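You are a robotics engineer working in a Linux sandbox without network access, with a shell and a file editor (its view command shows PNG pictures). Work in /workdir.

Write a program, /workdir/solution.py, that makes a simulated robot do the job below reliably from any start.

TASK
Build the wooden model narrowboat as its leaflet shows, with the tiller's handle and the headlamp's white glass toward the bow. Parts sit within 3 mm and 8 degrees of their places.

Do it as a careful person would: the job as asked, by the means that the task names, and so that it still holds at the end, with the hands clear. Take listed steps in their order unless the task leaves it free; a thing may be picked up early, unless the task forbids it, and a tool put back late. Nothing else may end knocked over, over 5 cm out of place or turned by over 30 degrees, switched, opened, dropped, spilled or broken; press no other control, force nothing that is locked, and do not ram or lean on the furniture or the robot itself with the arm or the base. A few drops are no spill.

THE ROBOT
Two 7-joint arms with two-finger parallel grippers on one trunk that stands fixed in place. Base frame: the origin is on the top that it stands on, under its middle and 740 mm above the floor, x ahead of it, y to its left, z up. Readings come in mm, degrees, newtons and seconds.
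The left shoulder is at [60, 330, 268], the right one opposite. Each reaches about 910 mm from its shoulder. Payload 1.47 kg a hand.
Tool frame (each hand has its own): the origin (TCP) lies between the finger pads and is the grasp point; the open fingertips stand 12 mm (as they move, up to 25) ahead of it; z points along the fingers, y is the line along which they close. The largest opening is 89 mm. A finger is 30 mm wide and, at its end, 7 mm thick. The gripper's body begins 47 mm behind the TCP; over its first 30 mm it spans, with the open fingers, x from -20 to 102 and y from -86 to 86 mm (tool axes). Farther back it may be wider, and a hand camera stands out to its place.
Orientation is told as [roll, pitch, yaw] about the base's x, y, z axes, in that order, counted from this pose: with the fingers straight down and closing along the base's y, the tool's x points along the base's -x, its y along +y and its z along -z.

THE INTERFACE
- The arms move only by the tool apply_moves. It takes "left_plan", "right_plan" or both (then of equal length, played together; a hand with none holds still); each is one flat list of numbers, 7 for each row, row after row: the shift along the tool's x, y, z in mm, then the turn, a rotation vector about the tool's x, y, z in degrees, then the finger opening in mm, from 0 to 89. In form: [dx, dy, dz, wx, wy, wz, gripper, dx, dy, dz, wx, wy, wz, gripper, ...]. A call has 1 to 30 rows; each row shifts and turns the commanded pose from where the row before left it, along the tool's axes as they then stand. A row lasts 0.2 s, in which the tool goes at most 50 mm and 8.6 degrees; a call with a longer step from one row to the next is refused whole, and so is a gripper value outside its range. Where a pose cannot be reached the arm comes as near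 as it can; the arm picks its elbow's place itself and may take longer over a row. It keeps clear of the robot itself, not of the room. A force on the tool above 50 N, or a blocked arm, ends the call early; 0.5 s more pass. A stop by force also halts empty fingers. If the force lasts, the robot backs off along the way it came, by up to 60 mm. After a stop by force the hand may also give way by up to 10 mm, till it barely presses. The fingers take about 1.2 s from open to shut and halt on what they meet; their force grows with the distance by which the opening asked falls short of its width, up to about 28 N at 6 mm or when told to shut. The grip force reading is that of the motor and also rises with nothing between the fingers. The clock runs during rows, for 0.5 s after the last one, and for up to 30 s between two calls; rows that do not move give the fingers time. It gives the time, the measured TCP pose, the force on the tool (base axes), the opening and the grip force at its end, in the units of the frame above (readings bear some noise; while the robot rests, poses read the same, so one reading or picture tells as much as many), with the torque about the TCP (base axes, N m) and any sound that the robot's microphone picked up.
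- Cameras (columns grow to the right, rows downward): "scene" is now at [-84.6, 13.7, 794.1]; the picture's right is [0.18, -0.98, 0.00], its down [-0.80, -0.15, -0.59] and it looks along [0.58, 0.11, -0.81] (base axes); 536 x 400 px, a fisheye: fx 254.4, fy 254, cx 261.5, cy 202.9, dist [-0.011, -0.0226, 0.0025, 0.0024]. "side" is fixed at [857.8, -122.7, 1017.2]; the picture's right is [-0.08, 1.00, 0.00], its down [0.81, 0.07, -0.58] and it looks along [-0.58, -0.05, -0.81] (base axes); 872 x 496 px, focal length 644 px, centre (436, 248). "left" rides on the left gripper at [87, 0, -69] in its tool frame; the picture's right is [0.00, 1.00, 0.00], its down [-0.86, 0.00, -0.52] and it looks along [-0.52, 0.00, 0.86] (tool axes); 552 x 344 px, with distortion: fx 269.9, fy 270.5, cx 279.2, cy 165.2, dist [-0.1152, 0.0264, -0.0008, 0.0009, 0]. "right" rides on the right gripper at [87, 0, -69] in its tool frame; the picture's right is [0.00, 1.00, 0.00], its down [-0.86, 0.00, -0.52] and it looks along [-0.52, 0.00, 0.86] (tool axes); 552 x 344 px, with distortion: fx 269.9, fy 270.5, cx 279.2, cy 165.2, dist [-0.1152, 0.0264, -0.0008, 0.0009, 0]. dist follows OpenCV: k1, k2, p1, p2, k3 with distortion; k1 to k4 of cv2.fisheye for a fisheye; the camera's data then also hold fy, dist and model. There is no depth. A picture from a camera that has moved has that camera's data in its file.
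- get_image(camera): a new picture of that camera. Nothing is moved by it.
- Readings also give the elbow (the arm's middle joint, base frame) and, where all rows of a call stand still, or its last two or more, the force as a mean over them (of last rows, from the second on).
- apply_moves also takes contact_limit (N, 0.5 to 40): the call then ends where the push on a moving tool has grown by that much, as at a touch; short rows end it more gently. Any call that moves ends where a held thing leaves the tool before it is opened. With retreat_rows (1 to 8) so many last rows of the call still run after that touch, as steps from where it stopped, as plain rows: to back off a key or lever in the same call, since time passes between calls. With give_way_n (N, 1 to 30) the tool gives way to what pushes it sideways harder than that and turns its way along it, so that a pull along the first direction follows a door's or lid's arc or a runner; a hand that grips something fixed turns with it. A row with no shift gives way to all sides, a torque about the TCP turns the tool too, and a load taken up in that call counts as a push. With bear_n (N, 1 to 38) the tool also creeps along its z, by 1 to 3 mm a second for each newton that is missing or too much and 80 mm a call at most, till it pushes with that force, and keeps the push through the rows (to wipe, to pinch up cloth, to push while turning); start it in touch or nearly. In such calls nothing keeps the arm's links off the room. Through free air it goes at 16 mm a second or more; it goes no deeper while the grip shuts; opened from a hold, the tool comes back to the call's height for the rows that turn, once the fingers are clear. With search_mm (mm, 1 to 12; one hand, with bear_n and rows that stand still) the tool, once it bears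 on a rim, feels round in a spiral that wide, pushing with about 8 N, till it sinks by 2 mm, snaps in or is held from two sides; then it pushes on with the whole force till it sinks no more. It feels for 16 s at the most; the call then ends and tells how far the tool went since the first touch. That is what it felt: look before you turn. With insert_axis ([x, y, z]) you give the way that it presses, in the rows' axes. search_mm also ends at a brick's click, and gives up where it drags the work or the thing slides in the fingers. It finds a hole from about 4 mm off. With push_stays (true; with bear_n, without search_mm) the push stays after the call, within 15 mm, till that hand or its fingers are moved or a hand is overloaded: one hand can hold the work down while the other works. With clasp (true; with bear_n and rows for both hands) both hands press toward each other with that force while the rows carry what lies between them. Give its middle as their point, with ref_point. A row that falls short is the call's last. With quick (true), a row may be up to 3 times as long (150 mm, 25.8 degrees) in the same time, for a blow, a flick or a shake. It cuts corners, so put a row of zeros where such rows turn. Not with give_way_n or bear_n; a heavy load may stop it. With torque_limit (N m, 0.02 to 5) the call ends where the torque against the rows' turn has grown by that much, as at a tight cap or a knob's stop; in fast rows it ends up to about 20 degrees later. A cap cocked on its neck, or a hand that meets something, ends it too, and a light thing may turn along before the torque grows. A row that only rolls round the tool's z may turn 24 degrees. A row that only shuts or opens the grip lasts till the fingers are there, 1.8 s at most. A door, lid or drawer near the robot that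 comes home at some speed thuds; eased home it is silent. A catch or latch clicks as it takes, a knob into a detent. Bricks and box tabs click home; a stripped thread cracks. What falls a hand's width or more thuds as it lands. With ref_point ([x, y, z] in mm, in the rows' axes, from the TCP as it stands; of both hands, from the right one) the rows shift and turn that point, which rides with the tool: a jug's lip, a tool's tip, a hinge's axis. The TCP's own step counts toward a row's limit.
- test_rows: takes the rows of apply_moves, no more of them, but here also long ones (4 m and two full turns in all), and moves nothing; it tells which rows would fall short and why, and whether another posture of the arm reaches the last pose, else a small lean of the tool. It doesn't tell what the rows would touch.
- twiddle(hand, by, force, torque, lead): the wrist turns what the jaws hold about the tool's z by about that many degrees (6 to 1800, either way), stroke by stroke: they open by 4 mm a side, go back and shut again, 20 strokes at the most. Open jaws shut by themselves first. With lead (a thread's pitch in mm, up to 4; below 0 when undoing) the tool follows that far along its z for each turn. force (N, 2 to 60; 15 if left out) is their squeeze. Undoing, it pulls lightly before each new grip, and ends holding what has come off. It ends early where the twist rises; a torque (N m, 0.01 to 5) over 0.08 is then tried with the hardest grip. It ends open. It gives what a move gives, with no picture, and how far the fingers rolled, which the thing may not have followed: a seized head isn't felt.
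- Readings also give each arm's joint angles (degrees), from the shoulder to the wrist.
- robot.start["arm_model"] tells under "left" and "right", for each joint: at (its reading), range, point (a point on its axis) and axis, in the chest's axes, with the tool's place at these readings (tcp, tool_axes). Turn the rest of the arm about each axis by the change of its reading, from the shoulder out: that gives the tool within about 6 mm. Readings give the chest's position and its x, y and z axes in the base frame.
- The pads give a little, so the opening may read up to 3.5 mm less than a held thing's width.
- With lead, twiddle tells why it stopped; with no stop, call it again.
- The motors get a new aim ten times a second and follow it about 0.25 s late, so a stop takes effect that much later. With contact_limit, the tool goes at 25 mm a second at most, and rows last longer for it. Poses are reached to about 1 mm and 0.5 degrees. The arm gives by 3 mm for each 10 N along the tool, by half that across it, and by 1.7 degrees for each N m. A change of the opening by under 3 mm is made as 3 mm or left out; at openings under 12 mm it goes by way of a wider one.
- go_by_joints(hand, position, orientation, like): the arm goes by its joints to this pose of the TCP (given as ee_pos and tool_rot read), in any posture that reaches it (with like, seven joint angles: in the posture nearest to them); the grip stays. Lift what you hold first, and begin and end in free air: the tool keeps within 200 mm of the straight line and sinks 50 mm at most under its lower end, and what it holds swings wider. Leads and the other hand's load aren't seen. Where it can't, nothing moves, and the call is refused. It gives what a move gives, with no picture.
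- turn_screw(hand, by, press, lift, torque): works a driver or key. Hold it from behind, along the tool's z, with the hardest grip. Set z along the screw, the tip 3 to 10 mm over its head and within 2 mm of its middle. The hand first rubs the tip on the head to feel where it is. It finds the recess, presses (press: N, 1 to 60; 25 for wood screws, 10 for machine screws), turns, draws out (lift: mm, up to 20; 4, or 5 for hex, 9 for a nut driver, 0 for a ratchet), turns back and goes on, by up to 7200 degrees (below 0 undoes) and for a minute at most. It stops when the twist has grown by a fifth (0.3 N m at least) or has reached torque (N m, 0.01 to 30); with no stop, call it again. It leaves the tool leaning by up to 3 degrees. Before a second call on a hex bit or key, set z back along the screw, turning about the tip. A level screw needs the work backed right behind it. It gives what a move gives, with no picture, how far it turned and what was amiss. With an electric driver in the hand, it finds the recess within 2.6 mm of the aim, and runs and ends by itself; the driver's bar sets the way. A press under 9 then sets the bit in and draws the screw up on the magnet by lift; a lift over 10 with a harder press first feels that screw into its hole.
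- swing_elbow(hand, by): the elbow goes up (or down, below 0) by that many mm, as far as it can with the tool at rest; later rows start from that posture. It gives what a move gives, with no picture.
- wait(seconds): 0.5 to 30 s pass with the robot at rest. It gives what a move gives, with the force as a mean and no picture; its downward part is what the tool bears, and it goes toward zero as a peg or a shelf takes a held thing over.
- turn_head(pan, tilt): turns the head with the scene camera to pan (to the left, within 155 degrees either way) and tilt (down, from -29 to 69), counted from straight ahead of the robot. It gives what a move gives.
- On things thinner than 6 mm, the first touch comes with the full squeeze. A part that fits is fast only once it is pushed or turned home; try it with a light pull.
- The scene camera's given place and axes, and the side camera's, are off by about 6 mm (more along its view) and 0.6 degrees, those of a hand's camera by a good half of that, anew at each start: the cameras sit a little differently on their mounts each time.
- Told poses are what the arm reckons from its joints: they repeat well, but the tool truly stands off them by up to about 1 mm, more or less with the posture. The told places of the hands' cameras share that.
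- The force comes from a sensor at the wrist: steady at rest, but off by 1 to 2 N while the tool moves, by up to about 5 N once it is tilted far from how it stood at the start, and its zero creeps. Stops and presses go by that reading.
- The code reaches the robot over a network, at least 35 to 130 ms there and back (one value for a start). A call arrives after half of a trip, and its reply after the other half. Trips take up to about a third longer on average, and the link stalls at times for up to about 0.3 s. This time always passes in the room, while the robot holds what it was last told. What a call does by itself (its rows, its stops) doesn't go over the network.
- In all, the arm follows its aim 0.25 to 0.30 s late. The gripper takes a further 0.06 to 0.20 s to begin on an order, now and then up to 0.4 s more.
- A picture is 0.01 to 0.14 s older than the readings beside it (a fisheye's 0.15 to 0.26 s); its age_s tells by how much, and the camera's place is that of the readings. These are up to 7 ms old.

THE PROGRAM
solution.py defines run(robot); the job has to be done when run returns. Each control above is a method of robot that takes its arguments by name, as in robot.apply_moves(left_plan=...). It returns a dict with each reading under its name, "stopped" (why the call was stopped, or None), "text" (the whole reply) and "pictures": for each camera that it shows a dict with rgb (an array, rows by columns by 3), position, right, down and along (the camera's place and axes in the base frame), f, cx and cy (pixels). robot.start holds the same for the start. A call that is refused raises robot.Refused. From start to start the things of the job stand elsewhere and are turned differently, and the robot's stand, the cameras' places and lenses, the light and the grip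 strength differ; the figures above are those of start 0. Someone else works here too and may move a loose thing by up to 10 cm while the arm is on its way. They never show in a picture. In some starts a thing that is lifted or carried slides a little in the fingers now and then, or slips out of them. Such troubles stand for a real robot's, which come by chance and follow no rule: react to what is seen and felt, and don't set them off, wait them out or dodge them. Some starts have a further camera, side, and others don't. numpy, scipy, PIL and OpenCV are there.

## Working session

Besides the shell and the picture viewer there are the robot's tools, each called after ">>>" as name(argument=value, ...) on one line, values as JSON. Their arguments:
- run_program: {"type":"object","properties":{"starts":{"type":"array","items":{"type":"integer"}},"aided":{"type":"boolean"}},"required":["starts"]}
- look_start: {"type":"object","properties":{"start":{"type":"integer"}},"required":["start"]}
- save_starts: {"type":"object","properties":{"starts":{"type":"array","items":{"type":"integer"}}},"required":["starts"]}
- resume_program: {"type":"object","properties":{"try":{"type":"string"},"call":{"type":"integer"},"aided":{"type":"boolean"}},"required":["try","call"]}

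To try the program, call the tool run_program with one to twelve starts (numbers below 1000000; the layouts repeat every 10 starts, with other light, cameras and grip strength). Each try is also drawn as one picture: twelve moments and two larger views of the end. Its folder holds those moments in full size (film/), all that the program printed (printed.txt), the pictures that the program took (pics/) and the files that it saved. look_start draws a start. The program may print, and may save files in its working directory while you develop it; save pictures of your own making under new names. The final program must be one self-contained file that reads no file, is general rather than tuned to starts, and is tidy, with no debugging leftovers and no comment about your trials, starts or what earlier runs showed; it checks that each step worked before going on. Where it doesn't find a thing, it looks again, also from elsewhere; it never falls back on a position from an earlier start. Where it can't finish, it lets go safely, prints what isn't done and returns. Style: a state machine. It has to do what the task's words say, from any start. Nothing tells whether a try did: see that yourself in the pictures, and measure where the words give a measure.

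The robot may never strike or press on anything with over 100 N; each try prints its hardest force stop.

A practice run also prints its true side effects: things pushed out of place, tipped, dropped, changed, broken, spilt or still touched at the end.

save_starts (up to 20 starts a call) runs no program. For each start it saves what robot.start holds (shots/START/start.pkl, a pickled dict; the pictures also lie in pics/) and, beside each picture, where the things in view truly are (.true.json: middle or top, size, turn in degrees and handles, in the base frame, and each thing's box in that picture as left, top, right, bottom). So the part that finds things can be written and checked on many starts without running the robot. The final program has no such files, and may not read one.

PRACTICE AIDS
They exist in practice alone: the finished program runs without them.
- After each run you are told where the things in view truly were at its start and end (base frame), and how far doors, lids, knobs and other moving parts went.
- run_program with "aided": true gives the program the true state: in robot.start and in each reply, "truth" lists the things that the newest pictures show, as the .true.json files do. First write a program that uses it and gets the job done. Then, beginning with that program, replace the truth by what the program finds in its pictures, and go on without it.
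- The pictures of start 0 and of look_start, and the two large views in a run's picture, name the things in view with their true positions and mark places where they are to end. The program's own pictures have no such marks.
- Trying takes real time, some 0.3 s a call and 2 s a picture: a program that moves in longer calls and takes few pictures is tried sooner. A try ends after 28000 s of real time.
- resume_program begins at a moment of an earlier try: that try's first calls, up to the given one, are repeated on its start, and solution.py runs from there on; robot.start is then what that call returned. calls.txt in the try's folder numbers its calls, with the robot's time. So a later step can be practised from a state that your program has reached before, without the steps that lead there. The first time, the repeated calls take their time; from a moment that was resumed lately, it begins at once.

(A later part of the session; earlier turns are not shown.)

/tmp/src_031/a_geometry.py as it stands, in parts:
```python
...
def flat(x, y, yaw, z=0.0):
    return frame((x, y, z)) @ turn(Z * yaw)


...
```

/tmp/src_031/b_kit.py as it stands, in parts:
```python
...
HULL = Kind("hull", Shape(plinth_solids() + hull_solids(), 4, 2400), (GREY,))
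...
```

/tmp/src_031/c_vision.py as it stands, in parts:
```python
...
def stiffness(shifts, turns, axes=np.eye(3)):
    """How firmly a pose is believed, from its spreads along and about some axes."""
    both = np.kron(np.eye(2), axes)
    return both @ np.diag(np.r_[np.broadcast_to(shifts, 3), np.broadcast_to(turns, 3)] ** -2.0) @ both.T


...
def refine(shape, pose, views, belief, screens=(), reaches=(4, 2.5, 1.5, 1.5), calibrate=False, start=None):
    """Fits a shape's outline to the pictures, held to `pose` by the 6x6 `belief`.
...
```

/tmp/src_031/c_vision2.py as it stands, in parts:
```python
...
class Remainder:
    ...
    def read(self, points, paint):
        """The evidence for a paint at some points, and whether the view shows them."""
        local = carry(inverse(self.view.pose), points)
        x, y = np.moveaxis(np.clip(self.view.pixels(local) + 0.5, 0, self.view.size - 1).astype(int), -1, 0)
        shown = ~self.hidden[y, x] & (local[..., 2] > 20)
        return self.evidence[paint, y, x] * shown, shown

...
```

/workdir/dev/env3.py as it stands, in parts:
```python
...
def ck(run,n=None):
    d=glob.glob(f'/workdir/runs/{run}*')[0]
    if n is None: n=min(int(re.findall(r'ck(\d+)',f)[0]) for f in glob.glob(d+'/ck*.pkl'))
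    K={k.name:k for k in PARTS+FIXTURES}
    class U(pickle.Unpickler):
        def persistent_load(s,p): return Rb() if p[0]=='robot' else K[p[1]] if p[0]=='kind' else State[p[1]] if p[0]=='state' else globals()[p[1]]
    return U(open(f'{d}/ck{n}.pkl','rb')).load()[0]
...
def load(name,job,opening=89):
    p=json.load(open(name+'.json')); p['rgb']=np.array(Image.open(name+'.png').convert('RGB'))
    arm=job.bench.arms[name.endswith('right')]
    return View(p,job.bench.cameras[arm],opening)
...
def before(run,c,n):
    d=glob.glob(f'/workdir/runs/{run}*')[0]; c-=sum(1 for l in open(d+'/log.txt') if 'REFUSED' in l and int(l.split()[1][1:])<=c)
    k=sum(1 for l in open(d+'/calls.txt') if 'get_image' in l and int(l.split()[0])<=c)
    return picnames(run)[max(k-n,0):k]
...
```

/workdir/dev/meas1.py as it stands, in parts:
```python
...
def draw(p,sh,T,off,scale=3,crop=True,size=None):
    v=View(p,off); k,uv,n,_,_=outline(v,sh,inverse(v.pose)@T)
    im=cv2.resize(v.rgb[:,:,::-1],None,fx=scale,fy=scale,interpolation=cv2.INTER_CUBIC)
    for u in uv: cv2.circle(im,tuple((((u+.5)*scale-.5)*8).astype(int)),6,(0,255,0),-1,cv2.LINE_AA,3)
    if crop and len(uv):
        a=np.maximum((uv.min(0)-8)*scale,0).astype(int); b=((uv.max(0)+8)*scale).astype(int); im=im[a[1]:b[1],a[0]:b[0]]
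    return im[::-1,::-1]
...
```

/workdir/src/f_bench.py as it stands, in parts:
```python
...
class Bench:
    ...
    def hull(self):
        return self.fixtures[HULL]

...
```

```bash
cd /workdir && cat src/c_vision2.py
```

```text
# ---------------------------------------------------------------- finding things

FIELD = np.array([(-80, -700), (680, 700)])  # corners of the area in which things are sought
CERTAIN = 0.66  # a merit that needs no second look
PLAIN = 0.78  # a merit that overrules what was believed to lie in the same place
LEAFLET_MARGIN = Solid(*(box((x - 1, x + 1), (-210, 210), (z, z + 1), GREY).low for x, z in ((-1, 0), (10, 24))), GREY)
COLOURS = (RED, GREEN, BLUE, ORANGE, YELLOW, BRASS)
# For each paint of the large things, the paints that cannot be mistaken for it.
STANDING_OUT = {RED: (CREAM, GREEN, BLUE), GREEN: (CREAM, RED, BLUE), BLUE: (CREAM, RED, GREEN), PINE: (),
                CREAM: (*COLOURS, BLACK), BLACK: (*COLOURS, CREAM), GREY: COLOURS, WALNUT: COLOURS, WHITE: ()}


class Thing:
    """One thing of a kind, where it is believed to be."""

    def __init__(self, kind, pose, merit=0.0):
        if kind is RING and pose[2, 2] < 0:
            pose = nudge(pose, np.r_[0, 0, 0, 180 * pose[:3, 0]], kind.shape.centre)
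        if kind.folds == ROUND:
            up = pose[2, :3]
            pose = pose @ turn(Z * np.degrees(np.arctan2(up[1], up[0])))
        self.kind, self.pose, self.merit = kind, pose, merit
        self.solids = moved(kind.shape.solids, pose)
        self.centre = carry(pose, kind.shape.centre)
        self.bounds = box(*zip(kind.shape.corners.min(0), kind.shape.corners.max(0)), GREY).moved(pose)

    def share_inside(self, other):
        """How much of its surface, pegs aside, lies well within another thing."""
        skin = self.kind.shape.skin[self.kind.shape.skin[:, 2] > 0]
        return (other.kind.shape.clearance(carry(inverse(other.pose) @ self.pose, skin)) < -1).mean()

    def overlaps(self, other):
        return (max(self.share_inside(other), other.share_inside(self)) > 0.15
                or np.linalg.norm(self.centre - other.centre) < 9)


def off_rest(kind, pose):
    """The turn that sets a part square on the side that it comes nearest to resting on."""
    ups = np.array([carry(spin, rest[2, :3]) for rest in kind.rests for spin in kind.turns]) @ pose[:3, :3].T
    return rotvec_of(swing(ups[ups[:, 2].argmax()], Z))


def rested(kind, pose):
    """The pose, set square on the side that it nearly rests on and on the table that it nearly touches."""
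    if np.linalg.norm(off_rest(kind, pose)) < 7:
        pose = nudge(pose, np.r_[0, 0, 0, off_rest(kind, pose)], kind.shape.centre)
    grounded = kind.grounded(pose)
    return grounded if pose[2, 3] - grounded[2, 3] < 2.5 else pose


def solids_of(things):
    """The solids of the things that can hide a part; none is sought behind the leaflet."""
    return [solid for thing in things if thing.kind is not LEAFLET for solid in thing.solids]


def cover(view, outlines):
    """The pixels within the convex outlines of some sets of points, and just round them."""
    mask, seen = np.zeros(view.size[::-1], np.uint8), inverse(view.pose)
    for points in outlines:
        local = carry(seen, points)
        if (local[:, 2] > 20).sum() > 2:
            pixels = np.clip(view.pixels(local[local[:, 2] > 20]), -2000, 2000)
            cv2.fillConvexPoly(mask, cv2.convexHull(np.rint(pixels).astype(np.int32)), 1)
    return cv2.dilate(mask, np.ones((5, 5))) > 0


class Remainder:
    """What a view shows besides the fingers and the things that are known."""

    def __init__(self, view, known):
        self.view, self.evidence = view, view.evidence.astype("f4")
        self.solids = solids_of(known)
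        large = [solid for thing in known if not thing.kind.small for solid in thing.solids]
        large += [LEAFLET_MARGIN.moved(thing.pose) for thing in known if thing.kind is LEAFLET]
        expected = cast(large, view.pose[:3, 3], view.rays(view.grid))[1].reshape(view.grid.shape[:2])
        small = [carry(thing.pose, thing.kind.shape.edge) for thing in known if thing.kind.small]
        covers = [(cover(view, small), ())]
        for paint, others in STANDING_OUT.items():
            mask = cv2.resize((expected == paint).astype(np.uint8), view.size, interpolation=cv2.INTER_NEAREST)
            covers.append((cv2.dilate(mask, np.ones((6, 6))) > 0, others))
        self.ground = self.evidence[TABLE] > 0
        for covered, others in covers:
            for paint in set(range(TABLE)) - set(others):
                np.minimum(self.evidence[paint], -0.2, out=self.evidence[paint], where=covered)
            self.ground |= covered
        self.hidden = cover(view, [solid.corners for solid in [*view.fingers, *TRUNK]])
        self.hidden[[0, -1]] = self.hidden[:, [0, -1]] = True
        self.evidence[:, self.hidden] = 0

    def painted(self, kind):
        speck = np.ones((2, 2) if kind.small else (5, 5))
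        gap = np.ones([2 * int(900 / max(self.view.pose[2, 3], 130)) + 1] * 2)
        mask = (self.evidence[list(kind.keys)].max(0) > 0.6).astype(np.uint8)
        return cv2.morphologyEx(cv2.morphologyEx(mask, cv2.MORPH_OPEN, speck), cv2.MORPH_CLOSE, gap)

    def patches(self, kind):
        """For each patch that could be a thing of that kind: how likely it is one, its pixel, and its place."""
        view, shape = self.view, kind.shape
        count, labels, stats, middles = cv2.connectedComponentsWithStats(self.painted(kind))
        if count == 1:
            return
        eye, rays = view.pose[:3, 3], view.rays(middles[1:])
        behind = eye[2] + np.minimum(cast(self.solids, eye, rays)[0], 1e4) * np.minimum(rays[:, 2], -0.1)
        spots = view.on_level(middles[1:], np.maximum(behind, 0)[:, None] + 12)
        scale = np.linalg.norm(spots - eye, axis=1) / view.focal[0]
        share = stats[1:, 4] * scale ** 2 / (shape.skin_area * np.isin(shape.skin_paint, kind.keys).sum() / 3)
        within = ((spots[:, :2] > FIELD[0]) & (spots[:, :2] < FIELD[1])).all(1)
        short = stats[1:, 2:4].max(1) * scale < 4 * shape.radius
        for k in np.flatnonzero(within & short & (share > 0.12) & (share < 5)):
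            patch = (labels == k + 1).astype(np.uint8)
            around = cv2.dilate(patch, np.ones((15, 15))) > cv2.dilate(patch, np.ones((7, 7)))
            ground = (self.ground[around & ~self.hidden].sum() + 1) / ((around & ~self.hidden).sum() + 2)
            yield min(share[k], 1 / share[k]) * (ground ** 3 if kind.small else 1), middles[k + 1], spots[k]

    def read(self, points, paint):
        """The evidence for a paint at some points, and whether the view shows them."""
        local = carry(inverse(self.view.pose), points)
        x, y = np.moveaxis(np.clip(self.view.pixels(local) + 0.5, 0, self.view.size - 1).astype(int), -1, 0)
        shown = ~self.hidden[y, x] & (local[..., 2] > 20)
        return self.evidence[paint, y, x] * shown, shown

    def denies(self, kind, spot):
        """Whether the view shows that place plainly, and none of the kind's paints there."""
        points = spot + np.mgrid[-8:9:4, -8:9:4, 0:1].reshape(3, -1).T
        return self.read(points, TABLE)[0].min() > -0.9 and all(
            shown.all() and evidence.max() < 0.3 for evidence, shown in (self.read(points, key) for key in kind.keys))

    def score(self, shape, rotations, places, step):
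        """How well the paints of every so many points of a shape match in each of many poses."""
        view, seen = self.view, inverse(self.view.pose)
        rotations = (seen[:3, :3] @ rotations).transpose(0, 2, 1)
        points = shape.skin[::step] @ rotations + carry(seen, places)[:, None]
        facing = -(shape.skin_normal[::step] @ (rotations @ unit(points.mean(1))[:, :, None]))[..., 0]
        spots = np.clip(view.pixels(points.astype("f4")) + 0.5, 0, view.size - 1).astype(int)
        return (np.maximum(facing, 0) * self.evidence[shape.skin_paint[::step], spots[..., 1], spots[..., 0]]).sum(1)


def rough_poses(kind, remainders, starts, tumbled):
    """The best poses near some starting ones, sought by sliding and turning them: on their level, or any way."""
    shape, random = kind.shape, np.random.default_rng(0)
    headings = np.arange(0, 360 / (2 if kind.folds == 2 else 1), 30)
    turned = [(k, nudge(start, np.r_[0, 0, 0, Z * heading], shape.centre)) for k, start in enumerate(starts)
              for heading in (headings[:1] if kind.folds == ROUND and abs(start[2, 2]) > 0.99 else headings)]
    origins, poses = map(np.array, zip(*turned))
    rotations, centres = poses[:, :3, :3], poses[:, :3, :3] @ shape.centre + poses[:, :3, 3]
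    brood, step = 16 if kind.small and not tumbled else 32, len(shape.skin) // 110 + 1
    stride = min(shape.radius, 80) / 3 if tumbled else shape.radius / 3
    spread = np.array([stride, stride, 0.6 * stride * tumbled, 14 * tumbled, 14 * tumbled, 14])
    for size in np.geomspace(1, 0.08, 12 if tumbled else 7):
        steps = random.normal(0, size, (len(centres), brood, 6)) * spread
        steps *= random.uniform(0.3 - 0.3 * tumbled, 1.3, steps.shape) * (np.arange(brood) > 0)[:, None]
        spins = Rotation.from_rotvec(steps[..., 3:].reshape(-1, 3), degrees=True).as_matrix().reshape(-1, brood, 3, 3)
        tried, middles = spins @ rotations[:, None], centres[:, None] + steps[..., :3]
        middles[..., 2] = np.maximum(middles[..., 2], (tried[..., 2, :] @ (shape.centre - shape.corners).T).max(-1))
        places = (middles - tried @ shape.centre).reshape(-1, 3)
        scores = sum(part.score(shape, tried.reshape(-1, 3, 3), places, step if size > 0.3 else 1)
                     for part in remainders).reshape(-1, brood)
        rows = np.argsort(-scores.max(1))
        leaders = np.sort(np.unique(origins[rows], return_index=True)[1])
        rows = np.r_[rows[leaders], np.delete(rows, leaders)][:max(16, int(0.75 * len(rows)))]
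        best = rows, scores[rows].argmax(1)
        origins, rotations, centres, scores = origins[rows], tried[best], middles[best], scores[best]
    kept = []
    for origin, rotation, centre, score in zip(origins, rotations, centres, scores):
        pose = frame(centre - rotation @ shape.centre, rotation)
        if score > max(0, 0.65 * scores[0]) and all(
                (origin != k and not tumbled) or difference(kind, pose, other)[1] > 24 for k, other in kept):
            kept.append((origin, pose))
    return [pose for _, pose in kept[:len(starts) + (4 if kind.small else 1)]]


def difference(kind, a, b):
    """Distance and angle between two poses of a kind, as far as they can be told apart."""
    apart = gap_between(a, b, kind.shape.centre)[0]
    if kind.folds == ROUND:
        angle = angle_between(a[:3, 2], b[:3, 2])
        return apart, min(angle, 180 - angle) if kind is RING else angle
    return apart, min(gap_between(a @ spin, b)[1] for spin in kind.turns)


def holes_amiss(shape, pose, views, screens):
    """The share of a shape's telling spots in plain view that lack their hole or have one too many."""
    cross, wrong = np.array([X, Y, -X, -Y]), []
    for view, (point, normal, hole) in itertools.product(views, shape.spots):
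        points = carry(pose, point + np.vstack([0 * X, 1.8 * cross, 7.5 * cross]))
        if unit(view.pose[:3, 3] - points[0]) @ pose[:3, :3] @ normal > 0.4 and view.shows(points, screens).all():
            light = view.sample(view.colours, view.pixels(carry(inverse(view.pose), points))[None])[0].max(1)
            wrong.append((light[:5].min() < 0.7 * np.median(light[5:])) != hole)
    return np.mean(wrong or [0])


def merit_of(shape, pose, views, screens):
    """From 0 to 1, how well the pictures bear a pose out: by its edges, paints and holes, and what lies round it."""
    edges, spill, paints = [], [], []
    for view in views:
        index, pixels, normals, sides = outline(view, shape, pose, screens, 2.5)
        if len(index) < 6:
            continue
        shift, clear = find_edges(view, pixels, normals, sides, 2)
        telling = (sides[0] != sides[1]) & (sides != PINE).all(0)
        edges += list(((clear > 0.1) * np.exp(-0.5 * (shift / 0.9) ** 2))[telling])
        outside = pixels + np.where(sides[0] < 0, -4, 4)[:, None] * normals
        spill += list(view.paint_at(outside, sides.max(0))[telling & (sides.min(0) < 0)] > 0.5)
        skin = carry(pose, shape.skin)
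        facing = (unit(view.pose[:3, 3] - skin) * (shape.skin_normal @ pose[:3, :3].T)).sum(1) > 0.3
        bare = facing & (shape.skin_paint != PINE) & view.shows(skin, screens, 2)
        paints += list(view.paint_at(view.pixels(carry(inverse(view.pose), skin[bare])), shape.skin_paint[bare]))
    if min(len(edges), len(spill), len(paints)) < 10:
        return 0.0
    return (np.mean(edges) * (1 - 0.7 * np.mean(spill)) * np.clip(0.5 + 0.6 * np.mean(paints), 0, 1)
            * (1 - 0.5 * holes_amiss(shape, pose, views, screens)))


def seeing(views, kind, pose, most=3):
    """The views that show most of a thing, nearest first."""
    points = carry(pose, kind.shape.skin[::len(kind.shape.skin) // 24])
    shares = [view.shows(points).mean() for view in views]
    ranks = [np.linalg.norm(view.pose[:3, 3] - points.mean(0)) / (share + 0.01) for view, share in zip(views, shares)]
    return [views[k] for k in np.argsort(ranks) if shares[k] > (0.4 if kind.small else 0.2)][:most]


def sharpen(kind, pose, views, screens, tumbled=False):
    """The thing near a rough pose, fitted to its edges."""
    lift, tilt = (5, 8) if tumbled else (1.5, 6) if kind.small else (0.25, 0.4)
    belief = stiffness((8, 8, lift), (tilt, tilt, 12 if kind.small else 5))
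    pose = refine(kind.shape, pose, views, belief, screens, (8, 5, 3, 2, 1.5)).pose
    pose = min([pose] + [pose @ flip for flip in kind.flips], key=lambda pose: holes_amiss(kind.shape, pose, views, screens))
    sunken = carry(pose, kind.shape.corners)[:, 2].min() < -6
    return Thing(kind, pose, 0.0 if sunken else merit_of(kind.shape, pose, views, screens))


def sightings(kind, remainders):
    """Each patch of a kind's paints once, the likeliest first: how likely, its view, its pixel and its place."""
    patches = [(fit * 0.3 ** sum(kind.small and other.denies(kind, spot) for other in remainders if other is not part),
                part.view, pixel, spot) for part in remainders for fit, pixel, spot in part.patches(kind)]
    kept = []
    for fit, view, pixel, spot in sorted(patches, key=lambda patch: -patch[0]):
        if fit > 0.08 and all(np.linalg.norm(spot - other) > kind.shape.radius + 6 for *_, other in kept):
            kept.append((fit, view, pixel, spot))
    return kept


def explain(kind, view, pixel, remainders, screens, tumbled):
    """The thing of that kind that best explains the patch at a pixel, or None."""
    eye, ray = view.pose[:3, 3], view.rays(pixel)[0]
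    rests = kind.rests + ([frame(Z * kind.perch)] if kind.perch else [])
    depth, _, normal = cast(screens, eye, ray[None])
    level = (eye + depth[0] * ray)[2] if normal[0, 2] > 0.9 else 0
    if tumbled:
        downs = [down for down in itertools.product((-1, 0, 1), repeat=3) if 0 < np.abs(down).sum() < 3
                 and (kind.folds == 1 or down[1] >= 0) and (kind.folds != ROUND or down[0] == 0)]
        rests = [kind.lying(down, level) for down in downs]
    elif level:
        rests += [raised(rest, level) for rest in [*kind.rests, np.eye(4)]]
    centres = [carry(rest, kind.shape.centre) for rest in rests]
    starts = [frame(view.on_level(pixel, centre[2])[0] - centre) @ rest for rest, centre in zip(rests, centres)]
    views = [part.view for part in remainders]
    near = views if tumbled else [view] + seeing(views, kind, starts[0])

    def best(poses):
        return max((sharpen(kind, pose, seeing(views, kind, pose) or [view], screens, tumbled) for pose in poses),
                   key=lambda thing: thing.merit, default=None)

    thing = best(rough_poses(kind, [part for part in remainders if part.view in near], starts, tumbled)[:10])
    other = thing and best(thing.pose @ spin for spin in kind.lookalikes)
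    return other if other and other.merit > thing.merit else thing


def discover(kinds, views, known, near=None, tumbled=False):
    """The things of some kinds that the views show besides those known; each patch goes to the kind it fits best.

    They are sought lying on one of their sides or, if `tumbled`, leaning any way.
    """
    remainders, screens, offers = [Remainder(view, known) for view in views], solids_of(known), []
    for kind in kinds:
        places = [place for place in sightings(kind, remainders)
                  if near is None or np.linalg.norm((place[3] - near)[:2]) < 20 + kind.shape.radius + 30 * tumbled]
        for _, view, pixel, _ in places[:4]:
            thing = explain(kind, view, pixel, remainders, screens, tumbled)
            if thing and thing.merit > 0.3:
                offers.append(thing)
                if thing.merit > CERTAIN and not kind.small:
                    break
    found = []
    for thing in sorted(offers, key=lambda offer: -offer.merit):
        wanted = sum(other.kind is thing.kind for other in found) < thing.kind.count
        standing = [other for other in known if thing.merit < PLAIN or other.kind in FIXTURES]
        if wanted and not any(thing.overlaps(other) for other in found + standing):
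            found.append(thing)
    return found


def identify(kinds, views, known, spot):
    """The thing of one of some kinds that close views show at a place, however it lies; or None."""
    found = discover(kinds, views, known, spot)[:1]
    merit = max([thing.merit for thing in found] + [0.4])
    if merit < 0.85 and (len(kinds) <= 2 or (found and merit < CERTAIN)):
        leaning = discover(kinds if len(kinds) <= 2 else [found[0].kind], views, known, spot, tumbled=True)
        found = [thing for thing in leaning if thing.merit > merit + 0.05] + found
    return next((thing for thing in found if thing.merit > 0.4), None)


def find_fixture(kind, views, known, cell=6):
    """A large thing that stands level, found by matching its top against maps of the whole field; or None."""
    shape, remainders = kind.sought, [Remainder(view, known) for view in views]
    grid = np.moveaxis(np.mgrid[FIELD[0, 0]:FIELD[1, 0]:cell, FIELD[0, 1]:FIELD[1, 1]:cell, 0:1], 0, -1)[:, :, 0]
    upward = shape.skin_normal[:, 2] > 0.3
    layers = np.c_[shape.skin_paint, np.rint(shape.skin[:, 2] / 8) * 8].astype(int)
    rim, headings, (rows, columns) = int(shape.radius / cell) + 12, np.arange(0, 360, 4), grid.shape[:2]
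    scores = np.zeros((len(headings), rows, columns), "f4")
    for paint, height in np.unique(layers[upward], axis=0):
        points = shape.skin[upward & (layers == (paint, height)).all(1)]
        evidence, shown = np.sum([part.read(grid + Z * height, paint) for part in remainders], axis=0)
        chart = np.pad(evidence / (shown + 0.3), rim).astype("f4")
        for score, heading in zip(scores, headings):
            for i, j in np.rint(carry(turn(Z * heading), points)[:, :2] / cell).astype(int) + rim:
                score += chart[i:i + rows, j:j + columns]
    things = []
    for _ in range(3):
        k, row, column = np.unravel_index(scores.argmax(), scores.shape)
        pose = flat(*grid[row, column, :2], headings[k])
        things.append(sharpen(kind, pose, seeing(views, kind, pose) or views, solids_of(known)))
        alike = (headings - headings[k] + 20) % 360 <= 40
        scores[alike, max(row - 4, 0):row + 5, max(column - 4, 0):column + 5] = -np.inf
    best = max(things, key=lambda thing: thing.merit)
    return best if best.merit > 0.3 else None
```

View /workdir/runs/033_start222/o021_held.jpg

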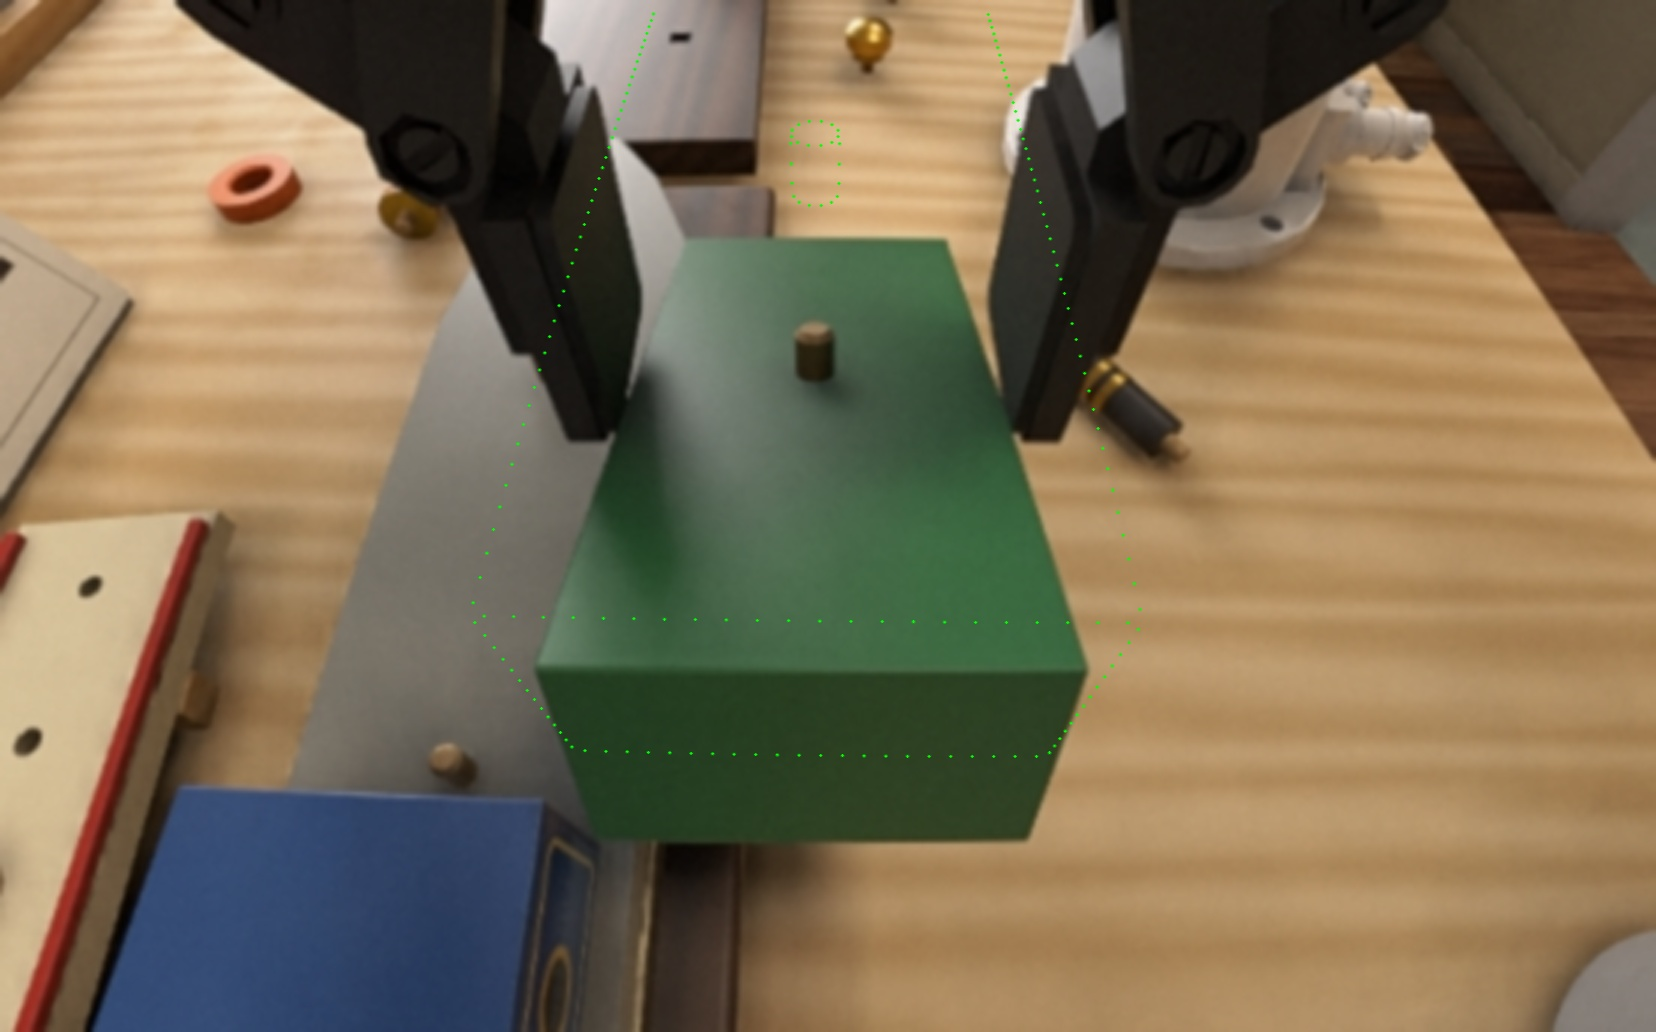

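```bash
cd /workdir/runs/033_start222 && ls | head -5; ls pics | tail -3; ls film; sed -n '268,280p;297,305p' calls.txt | cut -c1-150; ls ck*.pkl | tr '\n' ' '; cat /workdir/dev/env3.py
```

```text
calls.txt
ck181.pkl
ck197.pkl
ck207.pkl
ck214.pkl
991_right.png
995_right.json
995_right.png
00_0s.png
01_47s.png
02_84s.png
03_139s.png
04_279s.png
05_459s.png
06_638s.png
07_883s.png
08_1090s.png
09_1366s.png
10_1608s.png
11_1976s.png
268 528.2 s get_image
269 532.2 s apply_moves
270 533.3 s wait
271 533.3 s get_image
272 536.2 s apply_moves
273 537.2 s apply_moves
274 539.3 s wait
275 541.8 s apply_moves
276 544.0 s apply_moves
277 546.1 s wait
278 547.7 s apply_moves
279 549.5 s apply_moves
280 552.9 s go_by_joints
297 586.2 s get_image
298 601.8 s apply_moves
299 603.6 s go_by_joints
300 606.8 s apply_moves
301 609.1 s apply_moves
302 609.9 s apply_moves
303 613.4 s apply_moves
304 616.2 s apply_moves
305 620.2 s go_by_joints
ck181.pkl ck197.pkl ck207.pkl ck214.pkl ck230.pkl ck240.pkl ck246.pkl ck265.pkl ck279.pkl ck297.pkl ck304.pkl ck322.pkl ck356.pkl ck380.pkl ck402.pkl ck423.pkl ck432.pkl ck462.pkl ck469.pkl ck492.pkl ck499.pkl ck524.pkl ck532.pkl ck554.pkl ck571.pkl ck602.pkl ck610.pkl ck638.pkl ck660.pkl ck676.pkl ck712.pkl ck729.pkl ck738.pkl ck755.pkl ck764.pkl ck781.pkl ck818.pkl ck828.pkl ck846.pkl ck890.pkl ck896.pkl ck904.pkl ck926.pkl ck932.pkl ck939.pkl ck967.pkl ck973.pkl ck982.pkl exec(open('/workdir/dev/env.py').read())
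import json,types,re
from PIL import Image
class Rb:
    Refused=Exception
def ck(run,n=None):
    d=glob.glob(f'/workdir/runs/{run}*')[0]
    if n is None: n=min(int(re.findall(r'ck(\d+)',f)[0]) for f in glob.glob(d+'/ck*.pkl'))
    K={k.name:k for k in PARTS+FIXTURES}
    class U(pickle.Unpickler):
        def persistent_load(s,p): return Rb() if p[0]=='robot' else K[p[1]] if p[0]=='kind' else State[p[1]] if p[0]=='state' else globals()[p[1]]
    return U(open(f'{d}/ck{n}.pkl','rb')).load()[0]
def LOG(*a): pass
SHOW=LOG
def picnames(run):
    return sorted((f[:-4] for f in glob.glob(f'/workdir/runs/{run}*/pics/*.png') if re.search(r'_(left|right).png',f) and '/000_' not in f and os.path.exists(f[:-4]+'.json')),key=lambda n:int(os.path.basename(n).split("_")[0]))
def load(name,job,opening=89):
    p=json.load(open(name+'.json')); p['rgb']=np.array(Image.open(name+'.png').convert('RGB'))
    arm=job.bench.arms[name.endswith('right')]
    return View(p,job.bench.cameras[arm],opening)
def truth(layout):
    T=[]
    for f in glob.glob(f'/workdir/shots/{layout}/pics/*.true.json')+glob.glob(f'/workdir/shots/{10+layout}/pics/*.true.json'):
        for t in json.load(open(f))['things']:
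            t.pop('box',None)
            if t not in T: T.append(t)
    return T
def before(run,c,n):
    d=glob.glob(f'/workdir/runs/{run}*')[0]; c-=sum(1 for l in open(d+'/log.txt') if 'REFUSED' in l and int(l.split()[1][1:])<=c)
    k=sum(1 for l in open(d+'/calls.txt') if 'get_image' in l and int(l.split()[0])<=c)
    return picnames(run)[max(k-n,0):k]
def ckat(run,c):
    d=glob.glob(f'/workdir/runs/{run}*')[0]; ns=sorted(int(re.findall(r'ck(\d+)',f)[0]) for f in glob.glob(d+'/ck*.pkl'))
    return ck(run,max([n for n in ns if n<=c] or ns[:1]))
def show(V,things,pad=45,scale=4):
    ims=[]
    for v in V:
        im=draw(v,[(t.kind.shape,t.pose) for t in things],scale,False)[::-1,::-1]; c=v.pixels(carry(inverse(v.pose),things[0].centre)); a=np.clip(c-pad,0,v.size-2*pad).astype(int)*scale
        ims.append(im[a[1]:a[1]+2*pad*scale,a[0]:a[0]+2*pad*scale][::-1,::-1])
    return np.hstack(ims)
```

View /workdir/runs/033_start222/film.png

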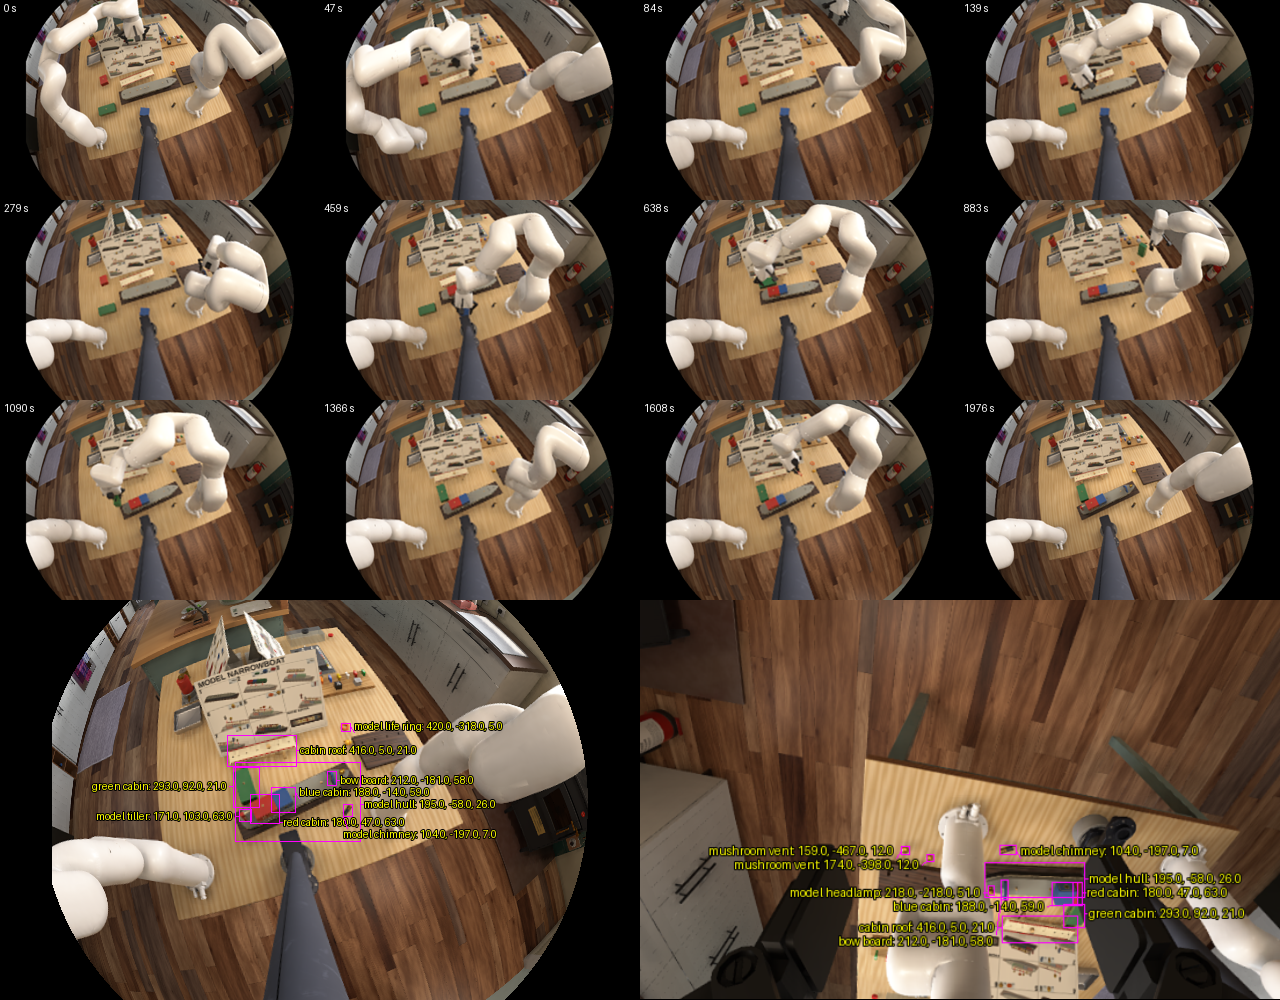

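```bash
cd /workdir && cat > /tmp/t.py <<'EOF'
exec(open('/workdir/dev/env3.py').read())
R='033_start222'; job=ck(R,246); B=job.bench; old=B.hull.pose; new=flat(195,-58,-82)
for c in (286,297,311,322,327,331,356,405,408):
    n=before(R,c,1)[0]; v=load(n,job,70)
    out=[]
    for P in (old,new):
        f=refine(HULL.shape,P,[v],stiffness((2,2,.7),(.2,.2,.6)),[],(7,4.5,3,2,1.5,1.5)); out+=[round(f.support,2),f.points]
    print(c,os.path.basename(n),out)
EOF
python /tmp/t.py
```

```text
286 327_right [np.float64(0.27), 787, np.float64(0.22), 865]
297 339_right [np.float64(0.34), 681, np.float64(0.31), 498]
311 354_right [np.float64(0.27), 757, np.float64(0.24), 790]
322 366_right [np.float64(0.24), 544, np.float64(0.16), 446]
327 371_right [np.float64(0.25), 342, np.float64(0.08), 327]
331 375_right [np.float64(0.15), 237, np.float64(0.2), 127]
356 402_right [np.float64(0.0), 0, np.float64(0.0), 0]
405 453_right [np.float64(0.12), 309, np.float64(0.1), 399]
408 456_right [np.float64(0.14), 305, np.float64(0.12), 369]
```

```bash
cd /workdir && cat > /tmp/t.py <<'EOF'
exec(open('/workdir/dev/env3.py').read())
R='033_start222'; job=ck(R,246); B=job.bench; old=B.hull.pose
ims=[]
for c in (271,283,286,311,327,405):
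    n=before(R,c,1)[0]; v=load(n,job,70)
    ims.append(draw(v,[(HULL.shape,old)],1,False))
cv2.imwrite('/workdir/v/a.png',np.vstack([np.hstack(ims[:3]),np.hstack(ims[3:])]))
EOF
python /tmp/t.py
```

```text
(no output)
```

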